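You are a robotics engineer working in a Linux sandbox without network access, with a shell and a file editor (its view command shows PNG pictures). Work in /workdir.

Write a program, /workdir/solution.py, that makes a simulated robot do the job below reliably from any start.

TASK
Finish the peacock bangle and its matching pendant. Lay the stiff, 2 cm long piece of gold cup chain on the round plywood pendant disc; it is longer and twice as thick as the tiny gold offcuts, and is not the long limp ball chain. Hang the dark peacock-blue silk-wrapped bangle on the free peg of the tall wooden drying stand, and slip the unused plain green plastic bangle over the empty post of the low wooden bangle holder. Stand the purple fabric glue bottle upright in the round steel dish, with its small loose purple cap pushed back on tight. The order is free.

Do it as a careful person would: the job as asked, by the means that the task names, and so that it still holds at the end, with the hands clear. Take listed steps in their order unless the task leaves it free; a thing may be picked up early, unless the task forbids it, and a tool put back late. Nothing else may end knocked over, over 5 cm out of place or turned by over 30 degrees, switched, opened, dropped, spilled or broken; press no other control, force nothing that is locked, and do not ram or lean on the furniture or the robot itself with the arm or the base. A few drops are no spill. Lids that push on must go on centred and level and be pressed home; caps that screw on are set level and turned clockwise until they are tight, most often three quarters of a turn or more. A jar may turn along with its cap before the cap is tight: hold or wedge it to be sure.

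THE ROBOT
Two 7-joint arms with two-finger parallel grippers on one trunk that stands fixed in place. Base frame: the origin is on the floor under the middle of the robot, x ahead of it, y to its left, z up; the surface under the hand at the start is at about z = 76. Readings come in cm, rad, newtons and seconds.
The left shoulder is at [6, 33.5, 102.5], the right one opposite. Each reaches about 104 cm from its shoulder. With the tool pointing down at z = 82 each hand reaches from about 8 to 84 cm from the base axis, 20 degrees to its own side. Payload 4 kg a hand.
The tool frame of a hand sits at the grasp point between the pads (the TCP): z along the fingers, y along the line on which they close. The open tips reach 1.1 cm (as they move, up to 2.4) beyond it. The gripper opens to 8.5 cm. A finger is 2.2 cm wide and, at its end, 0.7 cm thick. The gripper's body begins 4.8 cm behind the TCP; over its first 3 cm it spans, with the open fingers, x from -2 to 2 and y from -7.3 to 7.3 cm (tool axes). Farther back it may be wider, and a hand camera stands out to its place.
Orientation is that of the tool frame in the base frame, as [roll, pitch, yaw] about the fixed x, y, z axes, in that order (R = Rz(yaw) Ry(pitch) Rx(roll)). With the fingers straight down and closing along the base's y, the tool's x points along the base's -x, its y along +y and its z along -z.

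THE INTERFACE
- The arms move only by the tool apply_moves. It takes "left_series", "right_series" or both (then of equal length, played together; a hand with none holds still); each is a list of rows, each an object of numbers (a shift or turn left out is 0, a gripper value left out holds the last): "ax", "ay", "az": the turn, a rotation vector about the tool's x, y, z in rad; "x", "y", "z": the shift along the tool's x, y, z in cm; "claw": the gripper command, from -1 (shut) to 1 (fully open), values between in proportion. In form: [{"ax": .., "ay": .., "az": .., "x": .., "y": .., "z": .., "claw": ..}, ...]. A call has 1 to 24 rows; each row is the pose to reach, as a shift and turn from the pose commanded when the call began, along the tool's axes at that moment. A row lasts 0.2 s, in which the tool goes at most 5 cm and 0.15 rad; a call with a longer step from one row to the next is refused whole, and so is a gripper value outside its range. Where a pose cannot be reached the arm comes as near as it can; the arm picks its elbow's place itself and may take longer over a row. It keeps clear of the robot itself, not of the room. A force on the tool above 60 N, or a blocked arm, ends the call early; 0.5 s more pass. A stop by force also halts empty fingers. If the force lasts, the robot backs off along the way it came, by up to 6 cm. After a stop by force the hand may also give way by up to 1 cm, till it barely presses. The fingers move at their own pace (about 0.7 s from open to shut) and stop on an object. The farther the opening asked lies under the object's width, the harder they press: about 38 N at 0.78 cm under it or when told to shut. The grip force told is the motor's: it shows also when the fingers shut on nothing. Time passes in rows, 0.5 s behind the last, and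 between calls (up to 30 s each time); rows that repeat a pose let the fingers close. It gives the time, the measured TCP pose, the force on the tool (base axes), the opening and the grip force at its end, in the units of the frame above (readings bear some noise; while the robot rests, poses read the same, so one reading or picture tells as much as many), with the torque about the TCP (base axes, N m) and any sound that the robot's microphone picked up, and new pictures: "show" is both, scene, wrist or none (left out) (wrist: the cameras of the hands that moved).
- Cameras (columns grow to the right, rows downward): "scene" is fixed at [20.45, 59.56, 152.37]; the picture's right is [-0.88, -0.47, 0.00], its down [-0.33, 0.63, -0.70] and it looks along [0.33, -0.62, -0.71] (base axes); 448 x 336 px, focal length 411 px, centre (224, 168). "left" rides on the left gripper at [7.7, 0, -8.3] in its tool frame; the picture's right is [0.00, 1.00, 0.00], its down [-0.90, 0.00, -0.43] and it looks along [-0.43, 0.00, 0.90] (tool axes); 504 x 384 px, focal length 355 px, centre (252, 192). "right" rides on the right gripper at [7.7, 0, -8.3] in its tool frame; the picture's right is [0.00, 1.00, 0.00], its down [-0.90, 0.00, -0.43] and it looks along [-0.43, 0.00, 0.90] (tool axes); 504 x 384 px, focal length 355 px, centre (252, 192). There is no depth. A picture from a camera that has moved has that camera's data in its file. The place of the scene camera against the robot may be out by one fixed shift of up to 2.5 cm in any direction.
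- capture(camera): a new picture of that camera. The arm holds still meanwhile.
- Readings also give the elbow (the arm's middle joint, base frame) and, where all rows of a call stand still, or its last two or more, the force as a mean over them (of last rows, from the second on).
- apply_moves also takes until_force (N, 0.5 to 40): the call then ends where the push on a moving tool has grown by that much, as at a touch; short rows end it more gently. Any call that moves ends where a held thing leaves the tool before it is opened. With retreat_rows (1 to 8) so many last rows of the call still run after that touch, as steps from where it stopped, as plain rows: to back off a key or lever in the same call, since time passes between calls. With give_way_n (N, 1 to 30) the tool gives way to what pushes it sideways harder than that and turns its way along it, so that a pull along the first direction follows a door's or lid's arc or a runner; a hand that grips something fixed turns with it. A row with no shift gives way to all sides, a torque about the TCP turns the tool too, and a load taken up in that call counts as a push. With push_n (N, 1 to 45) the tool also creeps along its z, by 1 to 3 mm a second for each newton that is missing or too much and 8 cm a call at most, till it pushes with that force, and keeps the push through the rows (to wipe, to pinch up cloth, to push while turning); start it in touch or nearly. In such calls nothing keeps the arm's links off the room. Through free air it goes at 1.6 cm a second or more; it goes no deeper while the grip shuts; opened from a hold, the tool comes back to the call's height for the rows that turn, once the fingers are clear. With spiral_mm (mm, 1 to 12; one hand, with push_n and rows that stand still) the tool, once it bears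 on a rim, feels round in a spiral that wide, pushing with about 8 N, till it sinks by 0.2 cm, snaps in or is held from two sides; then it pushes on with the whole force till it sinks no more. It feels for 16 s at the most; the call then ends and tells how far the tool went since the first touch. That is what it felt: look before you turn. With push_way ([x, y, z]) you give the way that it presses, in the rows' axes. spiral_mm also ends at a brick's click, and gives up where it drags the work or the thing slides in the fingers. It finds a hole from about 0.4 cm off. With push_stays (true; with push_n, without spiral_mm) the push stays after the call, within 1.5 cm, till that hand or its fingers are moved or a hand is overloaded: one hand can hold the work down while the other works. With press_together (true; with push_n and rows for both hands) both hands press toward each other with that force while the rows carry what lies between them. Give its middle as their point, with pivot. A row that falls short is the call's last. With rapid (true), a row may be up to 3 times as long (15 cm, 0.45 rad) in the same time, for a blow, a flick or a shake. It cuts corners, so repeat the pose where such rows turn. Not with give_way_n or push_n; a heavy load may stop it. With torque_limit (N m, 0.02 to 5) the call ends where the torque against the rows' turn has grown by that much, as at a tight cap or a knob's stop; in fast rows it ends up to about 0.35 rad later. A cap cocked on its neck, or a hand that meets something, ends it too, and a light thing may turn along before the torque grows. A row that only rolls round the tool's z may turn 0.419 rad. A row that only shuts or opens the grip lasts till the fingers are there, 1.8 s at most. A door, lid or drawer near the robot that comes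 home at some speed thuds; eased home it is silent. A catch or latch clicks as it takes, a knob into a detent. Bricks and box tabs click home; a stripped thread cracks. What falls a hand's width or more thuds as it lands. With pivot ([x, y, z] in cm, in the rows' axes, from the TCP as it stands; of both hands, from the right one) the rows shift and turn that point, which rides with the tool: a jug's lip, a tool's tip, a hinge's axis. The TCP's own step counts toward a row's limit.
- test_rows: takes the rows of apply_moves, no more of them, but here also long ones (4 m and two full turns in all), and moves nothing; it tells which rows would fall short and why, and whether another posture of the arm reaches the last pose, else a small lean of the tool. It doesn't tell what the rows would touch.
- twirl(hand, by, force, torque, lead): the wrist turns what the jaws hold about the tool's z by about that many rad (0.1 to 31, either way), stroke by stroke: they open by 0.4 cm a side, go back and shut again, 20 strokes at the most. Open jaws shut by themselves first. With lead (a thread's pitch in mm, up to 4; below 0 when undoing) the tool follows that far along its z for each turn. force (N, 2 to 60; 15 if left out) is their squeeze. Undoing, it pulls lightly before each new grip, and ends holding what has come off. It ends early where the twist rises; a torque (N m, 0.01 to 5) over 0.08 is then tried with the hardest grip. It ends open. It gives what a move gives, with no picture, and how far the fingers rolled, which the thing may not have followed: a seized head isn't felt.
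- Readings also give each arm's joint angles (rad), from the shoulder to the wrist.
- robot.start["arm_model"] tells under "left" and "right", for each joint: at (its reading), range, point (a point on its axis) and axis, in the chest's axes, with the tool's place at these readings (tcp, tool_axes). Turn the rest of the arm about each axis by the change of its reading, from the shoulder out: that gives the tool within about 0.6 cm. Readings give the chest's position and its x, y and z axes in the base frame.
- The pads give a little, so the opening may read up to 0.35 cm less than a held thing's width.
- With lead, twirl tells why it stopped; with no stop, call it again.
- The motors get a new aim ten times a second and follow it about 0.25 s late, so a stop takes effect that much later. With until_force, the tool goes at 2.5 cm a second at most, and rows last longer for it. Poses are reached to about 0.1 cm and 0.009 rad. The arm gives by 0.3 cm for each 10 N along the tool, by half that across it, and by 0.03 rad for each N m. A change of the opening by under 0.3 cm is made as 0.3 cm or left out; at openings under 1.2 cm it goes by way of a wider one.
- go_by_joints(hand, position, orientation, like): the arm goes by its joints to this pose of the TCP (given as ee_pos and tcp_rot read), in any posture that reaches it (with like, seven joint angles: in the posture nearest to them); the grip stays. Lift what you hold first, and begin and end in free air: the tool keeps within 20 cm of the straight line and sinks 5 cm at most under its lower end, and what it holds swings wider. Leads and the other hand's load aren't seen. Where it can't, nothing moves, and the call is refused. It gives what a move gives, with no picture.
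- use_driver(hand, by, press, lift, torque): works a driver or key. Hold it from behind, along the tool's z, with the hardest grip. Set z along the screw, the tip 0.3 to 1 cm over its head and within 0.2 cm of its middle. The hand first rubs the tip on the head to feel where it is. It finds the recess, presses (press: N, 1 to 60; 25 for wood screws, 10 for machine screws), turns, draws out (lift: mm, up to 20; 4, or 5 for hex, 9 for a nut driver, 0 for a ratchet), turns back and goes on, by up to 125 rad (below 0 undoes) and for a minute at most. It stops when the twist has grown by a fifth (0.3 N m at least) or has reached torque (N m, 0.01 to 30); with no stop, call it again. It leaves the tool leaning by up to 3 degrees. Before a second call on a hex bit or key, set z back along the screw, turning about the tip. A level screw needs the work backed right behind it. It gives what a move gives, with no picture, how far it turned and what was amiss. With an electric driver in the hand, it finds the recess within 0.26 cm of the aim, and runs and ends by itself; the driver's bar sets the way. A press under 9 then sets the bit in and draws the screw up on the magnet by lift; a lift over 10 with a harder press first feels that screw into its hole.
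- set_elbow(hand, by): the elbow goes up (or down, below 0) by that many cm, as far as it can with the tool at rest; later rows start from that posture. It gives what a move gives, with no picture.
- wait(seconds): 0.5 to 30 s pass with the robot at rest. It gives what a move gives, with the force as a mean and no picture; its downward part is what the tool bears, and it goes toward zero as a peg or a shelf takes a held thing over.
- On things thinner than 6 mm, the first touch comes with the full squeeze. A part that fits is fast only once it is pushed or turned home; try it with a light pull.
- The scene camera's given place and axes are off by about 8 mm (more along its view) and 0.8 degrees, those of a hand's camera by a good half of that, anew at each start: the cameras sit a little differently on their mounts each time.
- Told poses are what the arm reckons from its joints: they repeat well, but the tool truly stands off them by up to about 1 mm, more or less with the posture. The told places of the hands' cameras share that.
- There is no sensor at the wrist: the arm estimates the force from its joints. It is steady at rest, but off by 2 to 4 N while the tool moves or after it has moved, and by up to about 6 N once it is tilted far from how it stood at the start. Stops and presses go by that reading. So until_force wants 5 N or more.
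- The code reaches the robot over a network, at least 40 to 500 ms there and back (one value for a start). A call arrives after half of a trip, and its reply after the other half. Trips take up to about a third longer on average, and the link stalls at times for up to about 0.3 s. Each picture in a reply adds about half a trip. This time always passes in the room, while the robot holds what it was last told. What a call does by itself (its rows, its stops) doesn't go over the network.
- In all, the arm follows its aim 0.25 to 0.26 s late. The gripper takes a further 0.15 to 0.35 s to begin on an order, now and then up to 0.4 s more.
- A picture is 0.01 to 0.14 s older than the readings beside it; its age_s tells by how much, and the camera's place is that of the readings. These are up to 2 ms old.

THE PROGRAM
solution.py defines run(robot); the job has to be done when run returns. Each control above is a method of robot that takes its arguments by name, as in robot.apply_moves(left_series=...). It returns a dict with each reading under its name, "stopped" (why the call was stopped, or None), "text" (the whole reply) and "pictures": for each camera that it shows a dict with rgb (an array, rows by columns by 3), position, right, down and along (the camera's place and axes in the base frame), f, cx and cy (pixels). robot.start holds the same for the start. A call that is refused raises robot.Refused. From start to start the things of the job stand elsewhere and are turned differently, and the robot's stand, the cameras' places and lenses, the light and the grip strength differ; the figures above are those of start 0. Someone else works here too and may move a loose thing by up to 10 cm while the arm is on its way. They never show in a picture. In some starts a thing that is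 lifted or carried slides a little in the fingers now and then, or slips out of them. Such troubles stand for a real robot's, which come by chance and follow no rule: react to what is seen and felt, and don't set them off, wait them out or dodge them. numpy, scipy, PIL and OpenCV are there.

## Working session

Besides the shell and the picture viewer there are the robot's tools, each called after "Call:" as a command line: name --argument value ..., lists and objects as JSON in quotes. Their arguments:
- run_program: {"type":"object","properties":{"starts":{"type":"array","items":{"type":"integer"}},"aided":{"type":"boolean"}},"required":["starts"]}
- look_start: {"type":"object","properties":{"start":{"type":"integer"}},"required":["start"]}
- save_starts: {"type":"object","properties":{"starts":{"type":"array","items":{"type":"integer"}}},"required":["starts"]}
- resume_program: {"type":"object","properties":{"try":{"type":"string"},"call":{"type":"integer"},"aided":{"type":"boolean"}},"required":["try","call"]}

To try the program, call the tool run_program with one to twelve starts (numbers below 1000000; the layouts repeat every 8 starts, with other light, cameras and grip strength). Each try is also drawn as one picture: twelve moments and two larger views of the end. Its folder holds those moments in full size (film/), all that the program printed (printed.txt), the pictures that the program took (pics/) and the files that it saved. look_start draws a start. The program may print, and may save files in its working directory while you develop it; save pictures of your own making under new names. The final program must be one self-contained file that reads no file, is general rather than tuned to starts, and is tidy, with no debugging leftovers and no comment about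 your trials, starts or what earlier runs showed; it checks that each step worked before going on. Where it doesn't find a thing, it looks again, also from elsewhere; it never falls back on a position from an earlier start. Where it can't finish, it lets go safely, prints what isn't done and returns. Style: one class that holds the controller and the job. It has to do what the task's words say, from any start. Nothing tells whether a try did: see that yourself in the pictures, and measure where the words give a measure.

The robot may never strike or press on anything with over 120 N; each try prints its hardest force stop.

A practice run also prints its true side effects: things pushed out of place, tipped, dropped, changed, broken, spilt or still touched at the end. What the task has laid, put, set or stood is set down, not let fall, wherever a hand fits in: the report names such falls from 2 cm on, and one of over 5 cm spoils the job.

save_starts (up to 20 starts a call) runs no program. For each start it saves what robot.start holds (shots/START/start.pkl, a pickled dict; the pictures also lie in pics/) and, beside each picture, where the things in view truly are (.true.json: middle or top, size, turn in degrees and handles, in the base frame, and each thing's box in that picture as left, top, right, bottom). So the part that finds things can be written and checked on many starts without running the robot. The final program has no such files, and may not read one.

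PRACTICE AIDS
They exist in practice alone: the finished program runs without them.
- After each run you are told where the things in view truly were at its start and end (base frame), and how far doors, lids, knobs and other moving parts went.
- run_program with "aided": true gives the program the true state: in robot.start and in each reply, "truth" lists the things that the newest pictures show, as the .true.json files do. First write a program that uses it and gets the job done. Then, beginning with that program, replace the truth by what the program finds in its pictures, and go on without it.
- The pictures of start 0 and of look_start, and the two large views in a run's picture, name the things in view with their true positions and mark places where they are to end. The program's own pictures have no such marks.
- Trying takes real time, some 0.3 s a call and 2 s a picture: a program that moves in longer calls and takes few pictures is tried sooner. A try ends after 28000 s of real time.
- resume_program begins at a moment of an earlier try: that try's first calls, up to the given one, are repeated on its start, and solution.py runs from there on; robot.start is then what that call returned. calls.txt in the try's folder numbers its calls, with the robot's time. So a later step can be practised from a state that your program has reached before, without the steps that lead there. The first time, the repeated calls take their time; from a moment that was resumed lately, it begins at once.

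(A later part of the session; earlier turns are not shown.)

```bash
cd /workdir && cat src/4_plan.py src/5_move.py
```

```text
    # -------------------------------------------------------------------------------- planning

    def posture(self, hand, tool):
        """The arm for a tool pose with its elbow at the highest, and how near its limits it is."""
        arm = self.arms[hand]
        wrist = tool[:3, 3] - arm.hand * tool[:3, 2]
        span = wrist - arm.shoulder
        stretch = np.linalg.norm(span)
        length = np.clip(stretch, 15, arm.upper + arm.fore - 0.01)
        lift = np.arccos((arm.upper ** 2 + length ** 2 - arm.fore ** 2) / (2 * arm.upper * length))
        bend = np.arccos((length ** 2 - arm.upper ** 2 - arm.fore ** 2) / (2 * arm.upper * arm.fore))
        azimuth, pitch = np.arctan2(span[1], span[0]), np.arccos(span[2] / stretch) - lift
        upper_arm = turn(UP * azimuth) @ turn(LEFT * pitch)
        rest = (upper_arm @ turn(LEFT * bend)).T @ tool[:3, :3] * [-1, -1, 1]
        fifth = wrapped(2 * np.arctan2(rest[1, 2], rest[0, 2])) / 2
        sixth = np.arctan2(rest[0, 2] * np.cos(fifth) + rest[1, 2] * np.sin(fifth), rest[2, 2])
        twist = np.arctan2(rest[1, 0] - rest[0, 1], rest[0, 0] + rest[1, 1])
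        seventh = wrapped(twist - fifth)
        nearness = ramp(np.array([stretch, stretch, abs(sixth), max(abs(twist), abs(seventh))]),
                        np.array([68, 31, 1.7, 2.4]), np.array([72.9, 26, 1.98, 2.9]))
        strain = 2 * nearness @ nearness + 0.06 * twist ** 2 + 0.3 * abs(np.sin(fifth) * sixth)
        side = SIDE[hand]                                    # the right arm is a mirror image
        return Record(joints=[-side * azimuth, pitch, 0, bend, side * fifth, sixth, side * seventh],
                      twist=twist, azimuth=azimuth, span=span, stretch=stretch, wrist=wrist,
                      elbow=arm.shoulder + arm.upper * upper_arm[:, 2],
                      strain=strain if nearness.max() < 1 else np.inf)

    def obstacles(self, but=None, arm=None):
        """Points on all that lies on the table, and on an arm if one is named."""
        clouds = [carried(pose, THINGS[name].points)
                  for name, pose in self.places.items() if name != but]
        if arm:
            clouds.append(skin(self.arm_parts(arm, 2), 2.5))
            if self.is_laden(arm):
                clouds.append(carried(self.known()[self.held.name], THINGS[self.held.name].points))
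        return np.concatenate([self.clutter] + clouds)

    def crowding(self, hand, tool, boxes, points, extra=0.0, laden=False):
        """The cost of how near hand, arm and load come to obstacles; TOUCH or more if they hit."""
        room = boxes.room + extra
        local = (points - tool[:3, 3]) @ tool[:3, :3]
        bulk = boxes.half + (boxes.radius + room)[:, None]
        local = local[((local > (boxes.middle - bulk).min(axis=0))
                       & (local < (boxes.middle + bulk).max(axis=0))).all(axis=1)]
        beyond = np.maximum(abs(local[:, None] - boxes.middle) - boxes.half, 0)
        gaps = np.sqrt((beyond ** 2).sum(axis=2).min(axis=0, initial=1e4))
        heights = tool[2, 3] + boxes.middle @ tool[2, :3] - boxes.half @ abs(tool[2, :3])
        finger_tips = boxes.room < 1                         # these may go down to the table
        gaps = np.minimum(gaps, np.where(finger_tips, 100, heights - self.table)) - boxes.radius
        posture = self.posture(hand, tool)
        high = points[points[:, 2] > min(posture.wrist[2], posture.elbow[2]) - 10]
        links = [from_segment(high, posture.elbow, end).min(initial=100) - LINK_RADIUS
                 for end in (posture.wrist, self.arms[hand].shoulder)]
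        load = from_thing(points, self.held.name, tool @ self.held.grip) if laden else []
        gaps = np.append(gaps, links + [np.min(load, initial=100)])
        room = np.append(boxes.room, [3, 3, 0.9])
        short = np.clip(1 - gaps / (room + extra), 0, 1)
        return 2 * short @ short + np.where(room < 1, TOUCH / 5, TOUCH) @ (gaps < 0.05)

    def cheapest(self, hand, options, trouble):
        """The best of some (cost, tool pose) options, counting strain and a further trouble."""
        best = Record(cost=TOUCH, tool=None)
        rated = [(cost + self.posture(hand, tool).strain, tool) for cost, tool in options]
        for cost, tool in sorted(rated, key=itemgetter(0)):
            if cost >= best.cost:
                break
            cost += trouble(tool)
            if cost < best.cost:
                best = Record(cost=cost, tool=tool)
        return best

    def grasps(self, name, angle, flipped):
        """Tool poses all round a thing's axis that put the pads on it."""
        pose, rule = self.places[name], HANDLING[name]
        axes = pose[:3, :3]
        if name in BANGLES and axes[2, 2] < 0:
            axes = axes * [1, -1, -1]
        if name != 'chain':
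            axes = axes @ turn(UP * np.arctan2(axes[2, 1], axes[2, 0] + 1e-9))
        underside = carried(pose, THINGS[name].corners)[:, 2].min()
        for spin in np.arange(24) * np.pi / 12:
            tool = axes @ leaning(spin, angle * DEGREE, flipped)
            askew = abs(np.sin(spin)) if name == 'chain' else 0     # it turns into line when gripped
            if tool[2, 2] > -0.1 or abs(tool[2, 1]) > 0.27 or askew > 0.6:
                continue
            corner = carried(pose, rule.contact * UP) - rule.sink * UP
            corner[2] = max(corner[2], underside + rule.floor + abs(tool[2, 1]) * rule.opening / 2)
            to_tip = PAD_HALF_WIDTH * np.clip(1.5 * tool[2, 0], -1, 1) * tool[:, 0]
            place = corner + to_tip - tip_reach(rule.width) * tool[:, 2]
            place[2] += PAD_HALF_WIDTH * abs(tool[2, 0]) - to_tip[2]
            cost = 10 * askew ** 2 + 10 * abs(tool[2, 1])
            if name == 'green' and len(self.threads):        # these are tipped off under the hand
                side = self.threads.mean(axis=0) - pose[:3, 3]
                cost += 3 * (np.linalg.norm(side[:2]) + side @ axes @ turn(UP * spin)[:, 0])
            yield cost, frame(tool, place)

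    def grip_of(self, name, tool):
        """A thing's pose in a tool that closes on it: drawn between the pads and square to them."""
        pose = np.linalg.inv(tool) @ self.places[name]
        axis = pose[:3, 2] * [1, 0, 1] / np.hypot(pose[0, 2], pose[2, 2])
        if name in BANGLES and axis[2] > 0:
            axis = -axis
        return frame(np.column_stack([np.cross(LEFT, axis), LEFT, axis]), pose[:3, 3] * [1, 0, 1])

    def goal(self, name):
        """Where a thing is to end, its axis there, its way in and the stations on that way."""
        pose, run_up = self.places[DESTINATIONS[name]], HANDLING[name].run_up
        if name == 'peacock':
            hanging = PEG_TIP + 4 * AHEAD - (BANGLE_BORE - PEG_RADIUS - 0.2) * UP
            return Record(place=carried(pose, hanging), axis=-pose[:3, 0], way=pose[:3, 0],
                          stations=[2 * UP - run_up * pose[:3, 0], 2 * UP])
        place = {'bottle': DISH_FLOOR * UP, 'cap': CAP_SEAT * UP, 'green': POST_FOOT + 0.6 * UP,
                 'chain': DISC_TOP * UP}[name]
        return Record(place=carried(pose, place), axis=pose[:3, 2], way=-pose[:3, 2],
                      stations=[run_up * pose[:3, 2], pose[:3, 2]])

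    def free_spots(self, name, upright=False):
        """Goals on the bare table that both hands reach; what lies there points towards them."""
        points = self.obstacles(but=name)[:, :2]
        spots = block(np.arange(48, 72, 2), np.arange(-14, 15, 2), [self.table])
        room = np.array([np.linalg.norm(points - spot[:2], axis=1).min() for spot in spots])
        room = np.minimum(room, 0.6 * (spots[:, 0] - self.table_edge))
        spot = spots[np.argmax(np.minimum(room, 10) - 0.1 * np.hypot(*(spots[:, :2] - [58, 0]).T))]
        rest, lift = (UPRIGHT, 0) if upright else THINGS[name].rests[0]
        headings = (0,) if rest is UPRIGHT else (180, 110, -110)
        return [Record(place=spot + lift * UP - axis * [1, 1, 0] * THINGS[name].middle[2],
                       axis=axis, way=-UP, stations=[CARRY_HEIGHT * UP, UP])
                for axis in (turn(UP * heading * DEGREE) @ rest[:, 2] for heading in headings)]

    def settled(self, name):
        """The pose to which a thing sinks and rights itself when it is let go at its goal."""
        goal, pose = self.goal(name), self.places[name]
        axis = goal.axis * np.sign(goal.axis @ pose[:3, 2])
        return frame(turn(swing(pose[:3, 2], axis)) @ pose[:3, :3], [*pose[:2, 3], goal.place[2]])

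    def at_goal(self, name):
        known = self.known()
        if name not in known or DESTINATIONS[name] not in known:
            return False
        goal, pose = self.goal(name), known[name]
        offset, alike = pose[:3, 3] - goal.place, pose[:3, 2] @ goal.axis
        errors = (np.linalg.norm(np.cross(offset, goal.way)), -offset @ goal.way, offset @ goal.way,
                  np.arccos(np.clip(abs(alike) if name in BANGLES else alike, -1, 1)) / DEGREE)
        return all(np.less(errors, HANDLING[name].limits))

    def best_placing(self, name, hand, grip, goal, points, like=None):
        """The tool pose that puts a held thing at a goal, turned about its axis as suits best.

        The fingers close level, except on a bangle that is hung: it rides on the lower pad, and
        the hand keeps to the side of the stand that it comes from.
        """
        boxes, options = hand_boxes(HANDLING[name].opening), []
        points = np.concatenate([points, self.arms[OTHER[hand]].parked])
        hung, back = abs(goal.way[2]) < 0.5, self.known()[name][:3, 3] - goal.place
        for nod, spin in itertools.product(HANDLING[name].nods, np.arange(24) * np.pi / 12):
            axes = turn(swing(UP, goal.axis)) @ turn(UP * spin) @ turn(LEFT * nod * DEGREE)
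            tool = frame(axes, goal.place) @ np.linalg.inv(grip)
            awkward = (np.hypot(*tool[:2, 1]) + ramp(tool[:3, 2] @ back, 0, 30) if hung
                       else abs(tool[2, 1]))
            change = 0 if like is None else 2 * min(apart(like, tool)[1], 0.6)
            options.append((abs(nod) / 40 + 4 * awkward + change, tool))

        def trouble(tool):
            stations = [shifted(tool, by) for by in goal.stations] + [drawn_back(tool, STAND_OFF)]
            return (self.crowding(hand, tool, boxes, points)
                    + max(self.crowding(hand, pose, boxes, points)
                          + self.posture(hand, pose).strain / 2 for pose in stations))

        return self.cheapest(hand, options, trouble)

    def plan(self, name, goal):
        """The hand and the grasp with which a thing is best taken to a goal, or None."""
        rule, plans = HANDLING[name], []
        everything, others = self.obstacles(), self.obstacles(but=name)
        wide, shut = hand_boxes(rule.opening), hand_boxes(rule.width)
        for hand, (rank, angle), flipped in itertools.product(
                HANDS, enumerate(rule.angles), (False, True)):
            def trouble(tool):
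                hover = drawn_back(tool, STAND_OFF)
                return (max(self.crowding(hand, tool, wide, everything),
                            self.crowding(hand, tool, shut, others),
                            self.crowding(hand, drawn_back(tool, 3), wide, everything),
                            self.crowding(hand, hover, wide, everything))
                        + self.posture(hand, hover).strain / 2)

            doubts = [(cost + self.doubt(hand, tool), tool)
                      for cost, tool in self.grasps(name, angle, flipped)]
            grasp = self.cheapest(hand, doubts, trouble)
            if grasp.tool is not None:
                placing = self.best_placing(name, hand, self.grip_of(name, grasp.tool), goal, others)
                plans.append(Record(hand=hand, grasp=grasp.tool,
                                    cost=grasp.cost + placing.cost + 0.3 * rank ** 1.5))
        best = min(plans, key=lambda plan: plan.cost, default=None)
        return best if best and best.cost < TOUCH else None

    def doubt(self, hand, tool):
        """A cost for a grasp much like one that has failed."""
        return 2 * sum(failed.hand == hand and (np.array(apart(failed.grasp, tool)) < (2, 0.4)).all()
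                       for failed in self.failed)

    def vantage(self, hand, target, distance, wishes):
        """A tool pose whose camera has a clear sight of a point, near one of some directions."""
        points, boxes, options = self.obstacles(arm=OTHER[hand]), hand_boxes(FULL_OPENING), []
        for heading, slope, farther, flipped in itertools.product(
                np.arange(24) * np.pi / 12, (20, 35, 50, 70, 90), (1, 1.3, 1.7), (False, True)):
            sight = leaning(heading, (90 - slope) * DEGREE)[:, 2]
            axes = leaning(heading, (90 - slope + (-20 if flipped else 20)) * DEGREE, flipped)
            eye = target - distance * farther * sight
            options.append((6 * (1 - max(np.dot(wishes, sight))) + 2 * farther + 0.3 * flipped,
                            frame(axes, eye - axes @ CAMERA_PLACE)))
        beside = points[np.linalg.norm(points - target, axis=1) > 7]

        def trouble(tool):
            gap = from_segment(beside, carried(tool, CAMERA_PLACE), target).min(initial=100)
            return self.crowding(hand, tool, boxes, points, 2) + 4 * ramp(gap, 3, 1)

        return self.cheapest(hand, options, trouble).tool

    # ---------------------------------------------------------------------------------- moving

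    def rows(self, hand, poses):
        """Poses as rows from where the tool is; a turn goes on smoothly past half a circle."""
        from_tool, rows, last = np.linalg.inv(self.tool(hand)), [], np.zeros(3)
        for step in from_tool @ np.array(poses):
            vector = turn_vector(step[:3, :3])
            if np.linalg.norm(vector - last) > np.pi:
                vector *= 1 - 2 * np.pi / np.linalg.norm(vector)
            last = vector
            rows.append(dict(zip(('x', 'y', 'z', 'ax', 'ay', 'az'),
                                 map(float, [*step[:3, 3], *vector]))))
        return rows

    def follow(self, hand, stations, stride=3.5, **options):
        """Move straight from station to station. Returns why it stopped, or None."""
        poses = along([self.tool(hand)] + stations, stride)
        for first in range(0, len(poses), 21):
            batch = poses[first:first + 21]
            if first and not options:
                self.raise_elbow(hand)
            lead = between(self.tool(hand), batch[0], 4.5)
            if len(lead) > 2:
                raise Setback('the arm did not follow')
            batch = lead + batch[1:] + batch[-1:] * (2 if first + 21 >= len(poses) else 0)
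            reply = self.call('apply_moves', **{hand + '_series': self.rows(hand, batch)}, **options)
            if self.is_laden(hand) and not self.feels_held():
                raise Setback('it slipped out of the fingers')
            if reply['stopped']:
                return reply['stopped']
        return None

    def move(self, hand, stations, **options):
        """Move where nothing is to be touched, and make sure of arriving."""
        stopped = self.follow(hand, stations, **options)
        if stopped:
            raise Setback(f'the {hand} hand was stopped: {stopped}')
        distance, angle = apart(self.tool(hand), stations[-1])
        if distance > 1 or angle > 0.08:
            raise Setback(f'the {hand} hand fell short')

    def feel(self, hand, tool, force=5, stride=0.3):
        """Go towards a pose until something is touched. Returns how far short of it that was."""
        self.follow(hand, [tool], stride, until_force=force)
        return apart(self.tool(hand), tool)[0]

    def set_opening(self, hand, *openings):
        rows = [{'claw': float(2 * opening / FULL_OPENING - 1)} for opening in openings]
        self.call('apply_moves', **{hand + '_series': rows})

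    def within_reach(self, hand, tool, most=71.5):
        posture = self.posture(hand, tool)
        return shifted(tool, posture.span * (np.clip(posture.stretch, 26, most) / posture.stretch - 1))

    def crossing(self, hand, goal, level):
        """Poses at one height from over the tool to over a goal, rolling as the wrist allows."""
        ends = self.tool(hand), goal
        here, there = (self.posture(hand, pose) for pose in ends)
        swings = np.array([swing(-UP, pose[:3, 2]) for pose in ends])
        spins = [np.arctan2(*(turn(-vector) @ pose[:3, 0])[1::-1])
                 for vector, pose in zip(swings, ends)]
        joints = self.state[hand + '_joint angles']
        roll = there.azimuth - here.azimuth - there.twist + SIDE[hand] * (joints[4] + joints[6])
        roll += wrapped(spins[1] - spins[0] - roll)
        shift, lean = goal[:3, 3] - ends[0][:3, 3], swings[1] - swings[0]
        count = int(max(np.hypot(*shift[:2]) / 3, (abs(roll) + np.linalg.norm(lean)) / 0.115)) + 2
        most = max(71.5, here.stretch, there.stretch)
        return [self.within_reach(hand, frame(
            turn(swings[0] + share * lean) @ leaning(spins[0] + share * roll, 0),
            [*(ends[0][:2, 3] + share * shift[:2]), level]), most)
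            for share in np.linspace(0, 1, count)]

    def lowered(self, hand, across, bends, boxes, points):
        """A crossing bent sideways, and taken down until the load just clears what lies there."""
        side = np.cross(UP, across[-1][:3, 3] - across[0][:3, 3])
        poses = []
        for phase, high in zip(np.linspace(0, np.pi, len(across)), across):
            pose = shifted(high, side * (np.sin([phase, 2 * phase]) @ bends))
            pose[2, 3] += self.table + CARRY_HEIGHT - self.load(pose)[:, 2].min()
            for rise in (0.5, 0.5, 1, 1, 1.5, 1.5, 2, 2, 2, 2, 3, 3):
                if self.crowding(hand, pose, boxes, points, 1.2, laden=True) < 0.2:
                    break
                pose[2, 3] = min(pose[2, 3] + rise, high[2, 3])
            poses.append(pose)
        for pose, level in zip(poses, maximum_filter1d([pose[2, 3] for pose in poses], 3)):
            pose[2, 3] = level
        return poses

    def risk(self, hand, route, goal, boxes, points):
        """The cost of a route: how near it comes to things, and how far its load could fall."""
        start, laden, across = self.tool(hand), self.is_laden(hand), route[:1] + along(route)
        upright = between(start, route[0])[1:] + between(route[-1], goal)[:-1]
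        extra = 1.2 if laden else 2                          # a load is moved more slowly
        cost = max(self.crowding(hand, pose, boxes, points, extra, laden) for pose in across)
        cost += TOUCH * any(self.crowding(hand, pose, boxes, points, 0, laden) >= TOUCH
                            for pose in upright)
        cost += 3 * any(np.isinf(self.posture(hand, pose).strain) for pose in across)
        if laden:
            corners = np.array([self.load(pose) for pose in along([start, *route, goal], 1)])
            middles, fall = corners.mean(axis=1), corners[1:, :, 2].min(axis=1) - self.table
            harm = 0.1 + ramp(fall, 3.5, 5) + 3 * ramp(middles[1:, 0] - self.table_edge, 3, 0)
            cost += 0.04 * harm @ np.linalg.norm(np.diff(middles, axis=0), axis=1)
        return cost

    def routes(self, hand, goal):
        """Free routes from over the tool to over a goal, the best first.

        An empty hand crosses at one height. A load is kept just over the table wherever it can be.
        """
        points, boxes = self.obstacles(arm=OTHER[hand]), hand_boxes(self.opening(hand))

        def rated(route, more=0.0):
            return more + self.risk(hand, route, goal, boxes, points), route

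        level = []
        for rise in range(0, 31, 3):
            height = max(self.tool(hand)[2, 3], goal[2, 3]) + rise
            level.append(rated(self.crossing(hand, goal, height), 0.02 * rise))
            if level[-1][0] < 0.1:
                break
        routes = [min(level, key=itemgetter(0))]
        if self.is_laden(hand):
            routes += [rated(self.lowered(hand, routes[0][1], bends, boxes, points))
                       for bends in itertools.product(np.arange(-3, 4) * 0.12, (0, -0.1, 0.1))]
        return [route for cost, route in sorted(routes, key=itemgetter(0)) if cost < TOUCH]

    def can_follow(self, hand, poses):
        samples = [poses[i] for i in sorted({*np.linspace(0, len(poses) - 1, 24).astype(int)})]
        verdict = self.call('test_rows', **{hand + '_series': self.rows(hand, samples)})
        return 'fall short' not in verdict['text']

    def travel(self, hand, goal):
        """Take the tool to a pose by a free route, or high up by the joints if the arm cannot."""
        self.raise_elbow(hand)
        routes = self.routes(hand, goal)
        if not routes:
            raise Setback(f'the {hand} hand has no free way')
        route = next((route for route in routes if self.can_follow(hand, route + [goal])), None)
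        if route:
            self.move(hand, route, stride=2 if self.is_laden(hand) else 3.5)
        else:
            level = max(self.table + 36, *(route[0][2, 3] for route in routes))
            first, *_, last = self.crossing(hand, goal, level)
            self.follow(hand, [first])
            self.go_by_joints(hand, last)
        self.raise_elbow(hand)
        if apart(self.tool(hand), goal)[0] > 0.3:
            self.move(hand, [goal])

    def go_by_joints(self, hand, tool):
        """Go to a pose through free air, and end in the posture that the plans assume."""
        self.call('go_by_joints', hand=hand, position=tool[:3, 3].tolist(),
                  orientation=Rotation.from_matrix(tool[:3, :3]).as_euler('xyz').tolist(),
                  like=[float(angle) for angle in self.posture(hand, tool).joints])

    def is_wound(self, hand):
        """Whether shoulder or wrist have swung far from the posture that the plans assume."""
        assumed = self.posture(hand, self.tool(hand)).joints
        return abs(np.subtract(self.state[hand + '_joint angles'], assumed)[:5]).max() > 1.2

    def raise_elbow(self, hand):
        """Bring an elbow that has sagged back to where the plans assume it."""
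        sag = self.posture(hand, self.tool(hand)).elbow[2] - self.state[hand + '_elbow'][2]
        if sag > 3:
            self.call('set_elbow', hand=hand, by=float(min(sag, 40)))

    def park(self, hand):
        """Take a hand out to its side, high above the table, and unwind its arm there."""
        pose = frame(leaning(SIDE[hand] * 30 * DEGREE, 20 * DEGREE),
                     [50, SIDE[hand] * 60, self.table + 36])
        if apart(self.tool(hand), pose)[0] > 2:
            gap = self.tool(OTHER[hand])[:3, 3] - self.tool(hand)[:3, 3]
            if gap[2] > 0 and np.linalg.norm(gap) < 40 and not self.is_laden(OTHER[hand]):
                self.park(OTHER[hand])                       # it hovers over this one
            self.travel(hand, pose)
        if self.is_wound(hand):
            with contextlib.suppress(self.robot.Refused):
                self.go_by_joints(hand, pose)
```

```bash
cd /workdir && cat src/6_job.py; cat src/dev.py
```

```text
    # --------------------------------------------------------------------------------- looking

    def face(self, hand, target, distance, wishes):
        """Point a hand's camera at a target, if it can get there. Returns whether it did."""
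        tool = self.vantage(hand, target, distance, wishes)
        try:
            if tool is not None:
                self.travel(hand, tool)
        except self.robot.Refused:
            return False
        return tool is not None

    def look_round(self, target, distance, count):
        """Pictures of a point from above, slanting from several sides, by a free hand."""
        hand = OTHER[self.held.hand] if self.held else min(
            HANDS, key=lambda h: np.linalg.norm(self.arms[h].shoulder - target))
        if not self.held:
            self.park(OTHER[hand])
        self.set_opening(hand, FULL_OPENING)
        ahead = np.arctan2(*(target - self.arms[hand].shoulder)[1::-1])
        return [self.capture(hand) for side in (-1.1, 1.1, np.pi)[:count]
                if self.face(hand, target, distance, [leaning(ahead + side, 25 * DEGREE)[:, 2]])]

    def loose_things(self):
        """The things that are neither in the hand nor put in their place."""
        return [name for name in THINGS if not (self.held and name == self.held.name)
                and not (name in DESTINATIONS and self.is_done(name))]

    def survey(self):
        """Picture the whole table, each time from other places, and find all things on it."""
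        first = not self.calibrated
        views = [self.as_view(hand, self.robot.start['pictures'][hand]) for hand in HANDS if first]
        for hand in HANDS:
            self.park(hand)
        for hand in HANDS:
            self.set_opening(hand, FULL_OPENING)
            for x, y, z, heading, tilt in SURVEY + self.random.uniform(-5, 5, 5) * (not first):
                axes = leaning(SIDE[hand] * heading * DEGREE, tilt * DEGREE)
                eye = [x, SIDE[hand] * y, z + self.table - TABLE_HEIGHT]
                self.travel(hand, self.within_reach(hand, frame(axes, eye - axes @ CAMERA_PLACE)))
                views.append(self.capture(hand))
            self.park(hand)
        if first:
            self.calibrate(views)
            self.calibrated = True
        for name in self.loose_things():
            if name not in self.places or not self.confirm(name, views):
                self.search(name, views)
        self.map_clutter(views)

    def lose(self, name):
        """Note that a thing is no longer where it was believed to be."""
        self.last_seen[name] = carried(self.known()[name], THINGS[name].middle)
        self.places.pop(name, None)
        if self.held and self.held.name == name:
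            self.held = None

    def find(self, name):
        """Look for a thing round the place where it was last, and then all over the table."""
        if name not in self.places and name in self.last_seen:
            views = self.look_round(np.append(self.last_seen[name][:2], self.table + 4), 38, 3)
            others = [other for other in self.loose_things() if other in self.places]
            for missing in [name] + [other for other in others if not self.review(other, views)]:
                self.search(missing, views)
        if name not in self.places and not self.held and self.spare_surveys:
            self.spare_surveys -= 1
            self.survey()
        if name not in self.places:
            raise Setback(f'the {THINGS[name].title} is not to be found')

    def review(self, name, views, visible=0.6):
        """Where views show a thing's place well, refine its pose. False if it has gone."""
        fit = self.fit(name, self.places[name], views, RESTING)
        if fit.visible > visible and fit.match < LEAST_MATCH:
            self.lose(name)
        elif fit.visible > visible:
            self.adopt(name, fit.pose)
        return name in self.places

    def measure_grip(self, views):
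        """See how the held thing sits in the fingers."""
        name, tool = self.held.name, self.tool(self.held.hand)
        if not self.feels_held():
            raise Setback('it is not in the fingers')
        if name == 'chain':                                  # the pads hide it
            return
        squash = np.diag([1, self.squash(), 1, 1])
        fit = self.plainest_fit(name, tool @ self.held.grip @ squash, views,
                                (SLID, SLID_AND_TURNED), tool[:3, :3])
        if fit.match > 0.3:
            self.held.grip = np.linalg.inv(tool) @ fit.pose @ np.linalg.inv(squash)

    # ----------------------------------------------------------------------------------- steps

    def pick(self, name, plan, spot):
        """Take a thing, making sure by eye that it is there, first from afar and then close by."""
        hand, rule = plan.hand, HANDLING[name]
        in_thing = np.linalg.inv(self.places[name]) @ plan.grasp
        self.park(OTHER[hand])
        if self.is_wound(hand):
            self.park(hand)
        self.set_opening(hand, rule.opening)
        self.travel(hand, drawn_back(plan.grasp, STAND_OFF))
        seen_before = self.times_misled(name, self.places[name])
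        self.look_at(name, hand, least=0 if seen_before else rule.convincing)
        grasp = self.places[name] @ in_thing
        self.way_out = hand, [self.tool(hand)]
        self.move(hand, [drawn_back(grasp, 5)])
        if self.feel(hand, grasp, force=10, stride=0.5) > 0.4:
            self.failed.append(plan)
            raise Setback('the fingers met something')
        self.look_at(name, hand)
        self.move(hand, [self.places[name] @ in_thing])
        if name == 'chain':                                  # it is pinched right on its ground
            self.feel(hand, shifted(self.tool(hand), -UP), stride=0.2)
        gently = name == 'green' and not self.snags          # after a snag a jolt may free the thread
        self.set_opening(hand, *(rule.width + CREEP if gently else ()), rule.squeeze)
        self.held = Record(name=name, hand=hand, grip=self.grip_of(name, self.tool(hand)),
                           spot=spot, tries=0)
        del self.places[name]
        if not (self.feels_held() and rule.reads[0] < self.opening(hand) < rule.reads[1]):
            self.failed.append(plan)
            self.release()
            self.lose(name)
            raise Setback('the fingers did not close on it')
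        self.way_out = None

    def lift(self):
        """Raise the held thing a little; the green bangle must leave behind what lay across it."""
        name, hand = self.held.name, self.held.hand
        raised = self.within_reach(hand, shifted(self.tool(hand), CARRY_HEIGHT * UP), 72.9)
        if name == 'green' and len(self.threads):
            self.shed_threads()
        self.move(hand, [raised], stride=1.5)
        if name == 'green' and self.snags < 3:
            views = [self.capture(hand)]
            self.measure_grip(views)
            if len(self.threads_on(self.known()[name], views, 0.45, height=0.2)):
                self.snags += 1
                self.set_down()
                raise Setback('a thread hangs on it')

    def shed_threads(self):
        """Tip the bangle just over its place, so that the threads on it slide off and stay there."""
        hand, spot = self.held.hand, self.threads.mean(axis=0)
        level, points = self.tool(hand), self.obstacles()
        in_tool = carried(np.linalg.inv(level), spot)
        boxes, stations = hand_boxes(self.opening(hand)), []
        for angle in np.linspace(0, 84 * DEGREE - np.arccos(-level[2, 2]), 6):
            axes = level[:3, :3] @ turn(LEFT * np.copysign(angle, level[2, 0]))
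            poses = [frame(axes, spot + rise * UP - axes @ in_tool)
                     for rise in np.arange(0.5, 8, 0.5)]
            costs = [0.2 * i + self.crowding(hand, pose, boxes, points, laden=True)
                     for i, pose in enumerate(poses)]
            if min(costs) >= TOUCH:
                break
            stations.append(poses[np.argmin(costs)])
        self.follow(hand, stations, stride=0.7)
        self.call('wait', seconds=2)
        self.move(hand, stations[:0:-1] + [shifted(level, 2 * UP)], stride=1)

    def look_at(self, name, hand, least=0):
        """Make sure with a hand's camera that a thing is still where it was."""
        before, view = self.places[name], self.capture(hand)
        if not self.confirm(name, [view], least=least):
            self.false_leads.append((name, before))
            self.lose(name)
            raise Setback('it is not where it was')
        if name == 'green' and not len(self.threads):
            self.threads = self.threads_on(self.places[name], [view], 0.25)
        middles = [carried(pose, THINGS[name].middle) for pose in (before, self.places[name])]
        if np.linalg.norm(middles[1] - middles[0]) > 1:
            raise Setback('it has moved')

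    def watch(self, goal):
        """Bring the free hand to where it sees the run-up to a goal from beside the holding one."""
        name, hand = self.held.name, OTHER[self.held.hand]
        target = carried(self.known()[name], THINGS[name].middle) - 0.4 * goal.stations[0]
        across = np.cross(self.tool(self.held.hand)[:3, 2] + 0.01 * AHEAD, UP)
        across *= 0.87 / np.linalg.norm(across)
        self.set_opening(hand, FULL_OPENING)
        self.face(hand, target, max(22, 1.1 * THINGS[DESTINATIONS[name]].size),
                  [across - 0.5 * UP, -across - 0.5 * UP])

    def eyes(self, name):
        """Pictures of the held thing; where it takes care, the free hand watches too."""
        hands = HANDS if name in WATCHED else [self.held.hand]
        return [self.capture(hand) for hand in hands]

    def line_up(self, name):
        """Bring the held thing to the start of its run-up. Returns the tool's pose at the goal."""
        hand, destination = self.held.hand, DESTINATIONS[name]
        in_sight = False
        for _ in range(8):
            self.find(destination)
            goal = self.goal(name)
            tool = self.best_placing(name, hand, self.held.grip, goal, self.obstacles(),
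                                     self.tool(hand) if in_sight else None).tool
            if tool is None or not self.stands(destination):
                self.set_aside()
                raise Setback('it cannot be put in its place like this')
            start = shifted(tool, goal.stations[0])
            distance, angle = apart(self.tool(hand), start)
            if in_sight and distance < 3 and angle < 0.4:
                self.move(hand, [start])
                if distance < HANDLING[name].play and angle < 0.15:
                    return tool
            else:
                self.park(OTHER[hand])
                self.travel(hand, start)
                if name in WATCHED:
                    self.watch(goal)
            views = self.eyes(name)
            self.measure_grip(views)
            in_sight = self.confirm(destination, views)
            if not in_sight:
                self.lose(destination)
        raise Setback('it could not be lined up')

    def bring_in(self, name, tool, goal):
        """Move the held thing along its run-up until it rests."""
        hand = self.held.hand
        near = shifted(tool, goal.stations[-1])
        start = self.tool(hand)
        self.way_out = hand, [start]
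        if self.feel(hand, near, force=8, stride=0.5) > 0.4:
            raise Setback('it met something on its way in')
        self.way_out = hand, [near, start]
        beyond = BANGLE_BORE * (self.squash() - 1) if name in BANGLES else 1    # these aren't felt
        self.feel(hand, shifted(tool, -beyond * UP), stride=0.2)

    def press_cap(self):
        """Push the cap down the nozzle bit by bit, keeping it in line, until it has snapped on."""
        hand, way = self.held.hand, self.goal('cap').way
        start, pushed, drift = self.tool(hand)[:3, 3], np.zeros(3), np.zeros(3)
        for _ in range(14):
            step = 0.2 * way - drift + (drift @ way) * way
            self.follow(hand, [shifted(self.tool(hand), step)])
            pushed, drift = pushed + step, self.tool(hand)[:3, 3] - start
            if -way @ self.state[hand + '_ft_force'] > (15 if self.capped else 25):
                break
        self.follow(hand, [shifted(self.tool(hand), drift - pushed)])       # the wrist unbends
        if not self.capped:
            raise Setback('it did not snap on')

    def release(self):
        """Let go and draw the hand back."""
        name, hand = self.held.name, self.held.hand
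        self.places[name] = self.known()[name]
        self.held = None
        self.set_opening(hand, HANDLING[name].opening)
        self.way_out = hand, [self.within_reach(hand, drawn_back(self.tool(hand), STAND_OFF), 72.9)]
        self.move(*self.way_out, stride=2)
        self.way_out = None

    def put(self, name):
        """Put the held thing in its place, let go and see where it has ended."""
        hand, destination = self.held.hand, DESTINATIONS[name]
        self.bring_in(name, self.line_up(name), self.goal(name))
        views = self.eyes(name)
        if not self.review(destination, views, 0.15):
            raise Setback(f'the {THINGS[destination].title} has gone')
        if name != 'cap':                                    # too little of the cap shows now
            self.measure_grip(views)
        if not self.at_goal(name):
            raise Setback('it is not over its place')
        if name == 'cap':
            self.press_cap()
        self.release()
        self.call('wait', seconds=1)
        views = [self.capture(h) for h in (HANDS if name in WATCHED else [hand])]
        self.places[name] = self.settled(name)
        spreads = (RESTING, LOOSE) if name == 'bottle' else (RESTING,)    # only it can stay aslant
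        if name == 'cap':
            self.check_cap(views)
        elif not self.confirm(name, views, spreads):
            self.lose(name)

    def check_cap(self, views):
        """Make sure that the cap sits on the nozzle; from then on it goes with the bottle."""
        self.places.setdefault('cap', frame(UPRIGHT, self.goal('cap').place))
        self.capped = self.review('cap', views, 0.3)
        self.places.pop('cap', None)

    def set_aside(self):
        """Set the held thing down on a free spot of the table."""
        name, hand = self.held.name, self.held.hand
        for spot in filter(None, [self.held.spot] + self.free_spots(name)):
            tool = self.best_placing(name, hand, self.held.grip, spot, self.obstacles()).tool
            if tool is not None:
                self.park(OTHER[hand])
                self.travel(hand, shifted(tool, spot.stations[0]))
                self.set_down()
                return
        raise Setback('there is no place to set it down')

    def set_down(self):
        """Lower the held thing until it rests, and let go."""
        name, hand = self.held.name, self.held.hand
        underside = self.load(self.tool(hand))[:, 2].min()
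        self.feel(hand, shifted(self.tool(hand), (self.table - underside - 0.6) * UP))
        self.release()
        self.lose(name)

    def recover(self):
        """Back off after a setback, and find out whether the load is still in the fingers."""
        self.call('wait', seconds=1)
        if self.held and self.held.name == 'cap' and self.capped:
            self.release()
            self.lose('cap')
        if self.held and not self.feels_held():
            self.lose(self.held.name)
        if self.way_out:
            (hand, stations), self.way_out = self.way_out, None
            self.follow(hand, stations, stride=1.5)

    def is_done(self, name):
        return self.capped if name == 'cap' else name in self.places and self.at_goal(name)

    def stands(self, name):
        return self.places[name][2, 2] > 0.99

    def bottle_hinders(self):
        """Whether the bottle has to be stood on the bare table before it can be capped.

        Out there a cap that slips from the fingers is easily picked up again.
        """
        way = self.free_spots('bottle', upright=True)[0].place - self.places['bottle'][:3, 3]
        return not self.stands('bottle') or (
            np.linalg.norm(way) > 4 and self.plan('cap', self.goal('cap')) is None)

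    def take(self, name, wanted=None):
        """Lift a thing for its place or a wanted spot, or else to lay it where that is possible."""
        for spot in [wanted] + self.free_spots(name):
            plan = self.plan(name, spot or self.goal(name))
            if plan:
                self.pick(name, plan, spot)
                self.lift()
                return
        points = carried(self.places[name], THINGS[name].points)
        self.clutter = np.concatenate([self.clutter, points])
        self.false_leads.append((name, self.places[name]))
        self.lose(name)
        raise Setback(f'no hand can get at the {THINGS[name].title}')

    def advance(self, name):
        """Make the next move on the way of a thing from wherever it is to its place."""
        if not self.held:
            self.find(DESTINATIONS[name])
            self.find(name)
            if self.is_done(name) or DESTINATIONS[name] not in self.places:
                return
            if name == 'cap' and self.bottle_hinders():
                self.take('bottle', *self.free_spots('bottle', upright=True))
            else:
                self.take(name)
        self.held.tries += 1
        if self.held.spot or self.held.tries > 3:            # it is then taken with a fresh grip
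            self.set_aside()
        else:
            self.put(name)

    def inspect(self, name):
        """Look again at a thing that was put earlier."""
        views = self.look_round(carried(self.places[name], THINGS[name].middle), 30, 1)
        if self.review(name, views) and name == 'bottle' and self.capped:
            self.check_cap(views)

    def attempt(self, title, step, *arguments):
        """Run a step, and back off if it meets with a setback. Returns whether it went through."""
        try:
            step(*arguments)
            return True
        except (Setback, self.robot.Refused) as trouble:
            print(f'{title}: {trouble}')
        if step != self.recover:
            self.attempt('backing off', self.recover)
        return False

    def work(self):
        any(self.attempt('survey', self.survey) for _ in range(3))
        for _ in range(3):
            self.false_leads, self.spare_surveys = [], 2
            for name in DESTINATIONS:
                for _ in range(9):
                    if not self.is_done(name):
                        self.attempt(THINGS[name].title, self.advance, name)
                for step in (self.set_aside, self.set_aside, self.set_down):
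                    if self.held:
                        self.attempt('letting go', step)
            for name in filter(self.is_done, EXPOSED):
                self.attempt('inspection', self.inspect, name)
            if all(map(self.is_done, DESTINATIONS)):
                break
        for hand in HANDS:
            any(self.attempt('parking', self.park, hand) for _ in range(2))
        undone = [THINGS[name].title for name in DESTINATIONS if not self.is_done(name)]
        print('Not done: ' + ', '.join(undone) if undone else 'The job is done.')


def run(robot):
    BangleJob(robot).work()


# ------------------------------------------------------------------ development wrapper (not shipped)
import pickle, time, traceback, os


class Dev(BangleJob):
    def __init__(self, robot):
        self.out = open('log.txt', 'w', buffering=1); self.n = 0; self.nfit = 0; self.depth = 0; self.quiet = 0; self.pics = []
        os.makedirs('fits', exist_ok=True)
        super().__init__(robot)

    def note(self, *a):
        print('%3d %5.0f' % (self.n, self.state.get('time_s', 0)), *a, file=self.out)

    def call(self, control, **kw):
        self.n += 1
        try:
            r = super().call(control, **kw)
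        except self.robot.Refused as e:
            self.note('REFUSED', control, e); raise
        h = 'left' if 'left_series' in kw else 'right' if 'right_series' in kw else kw.get('hand')
        txt = [l for l in r['text'].split('\n') if any(k in l for k in ('heard', 'reach', 'short', 'stop', 'block', 'left the', 'slip'))]
        if control == 'test_rows':
            if 'fall short' in r['text']: self.note('TEST', h, r['text'][:330].replace('\n', ' '))
        elif h:
            T = self.tool(h); z = T[:3, 2]; rows = kw.get(h + '_series', [])
            opts = {k: v for k, v in kw.items() if k in ('until_force', 'push_n')}
            self.note('  .' if control == 'apply_moves' else control, h[0], len(rows), opts or '', T[:3, 3].round(2), 'hd%.0f t%.0f%s' % (np.degrees(np.arctan2(z[1], z[0])), np.degrees(np.arccos(-z[2])), 'f' * int(T[2, 0] < -0.02)),
                      'w%.2f g%.1f' % (self.state[h + '_opening'], self.state[h + '_grasp_force']), 'F', np.round(self.state[h + '_ft_force']).astype(int), 'q', np.round(self.state[h + '_joint angles'], 1), 'e%.0f' % self.state[h + '_elbow'][2], 'STOP ' + str(r['stopped']) if r['stopped'] else '', ' | '.join(t for t in txt if 'stop' not in t)[:200])
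        elif txt: self.note(control, txt)
        return r

    def as_view(self, hand, picture):
        v = super().as_view(hand, picture); v.n = self.n
        self.pics.append(dict(n=self.n, hand=hand, pic={k: a for k, a in picture.items() if k != 'rgb'}, png=cv2.imencode('.png', picture['rgb'])[1],
                              state={k: a for k, a in self.state.items() if k not in ('pictures', 'text', 'arm_model', 'truth')}, places=dict(self.places), held=self.held and Record(**vars(self.held))))
        return v

    def search(self, name, views):
        self.quiet += 1; ok = super().search(name, views); self.quiet -= 1
        if ok:
            f = self.fit(name, self.places[name], views, (0,) * 6)
        else: self.note('SEARCH', name, 'not found')
        return ok

    def fit(self, name, pose, views, spread, axes=np.eye(3)):
        f = super().fit(name, pose, views, spread, axes)
        if not self.quiet:
            m = THINGS[name].middle; d = (carried(f.pose, m) - carried(pose, m)) @ axes
            ang = np.degrees(np.arccos(np.clip(f.pose[:3, 2] @ pose[:3, 2] / np.linalg.norm(pose[:3, 2]) / np.linalg.norm(f.pose[:3, 2]), -1, 1)))
            self.note('FIT', name, 'slid' if spread is SLID else 'turned' if spread is SLID_AND_TURNED else '', carried(f.pose, m).round(2), 'ax', f.pose[:3, 2 if THINGS[name].round_when_upright else 0].round(2), 'd', d.round(2), '%.0fdeg m%.2f v%.2f c%.2f' % (ang, f.match, f.visible, f.cluttered))
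            if len(views) <= 3:
                for v in views:
                    im = v.rgb[..., ::-1].copy()
                    for P, col in ((pose, (0, 0, 255)), (f.pose, (0, 255, 255))):
                        c = self.cover(v, [carried(P, p) for _, p in THINGS[name].parts]).astype(np.uint8)
                        cv2.drawContours(im, cv2.findContours(c, cv2.RETR_LIST, cv2.CHAIN_APPROX_NONE)[0], -1, col, 1)
                    cv2.imwrite('fits/%03d_%s_%s.jpg' % (v.n, name, v.hand[0]), im)
        return f

    def calibrate(self, views):
        super().calibrate(views); self.note('CAL table %.2f' % self.table)

    def plan(self, name, goal):
        p = super().plan(name, goal); self.note('PLAN', name, p and (p.hand, round(p.cost, 1))); return p

    def attempt(self, title, step, *a):
        if step == self.recover: return super().attempt(title, step, *a)
        def logged(*b):
            try: step(*b)
            except Exception as e:
                self.note('SETBACK', title, e); raise
        return super().attempt(title, logged, *a)


for _m in ('pick', 'lift', 'put', 'release', 'set_aside', 'survey', 'look_round', 'bring_in', 'inspect', 'shed_threads', 'press_cap'):
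    def _wrap(self, *a, _m=_m, **k):
        self.note('==', _m, a[0] if a and isinstance(a[0], str) else ''); return getattr(BangleJob, _m)(self, *a, **k)
    if hasattr(BangleJob, _m): setattr(Dev, _m, _wrap)


def run(robot):
    np.set_printoptions(precision=2, suppress=True, linewidth=200)
    job = Dev(robot)
    try:
        job.work()
    finally:
        job.note('END cpu %.0f' % time.process_time())
        pickle.dump(dict(pics=job.pics, start=robot.start, world=(job.clutter, job.table, job.mounts, job.gains), edge=job.table_edge), open('dev.pkl', 'wb'))
```

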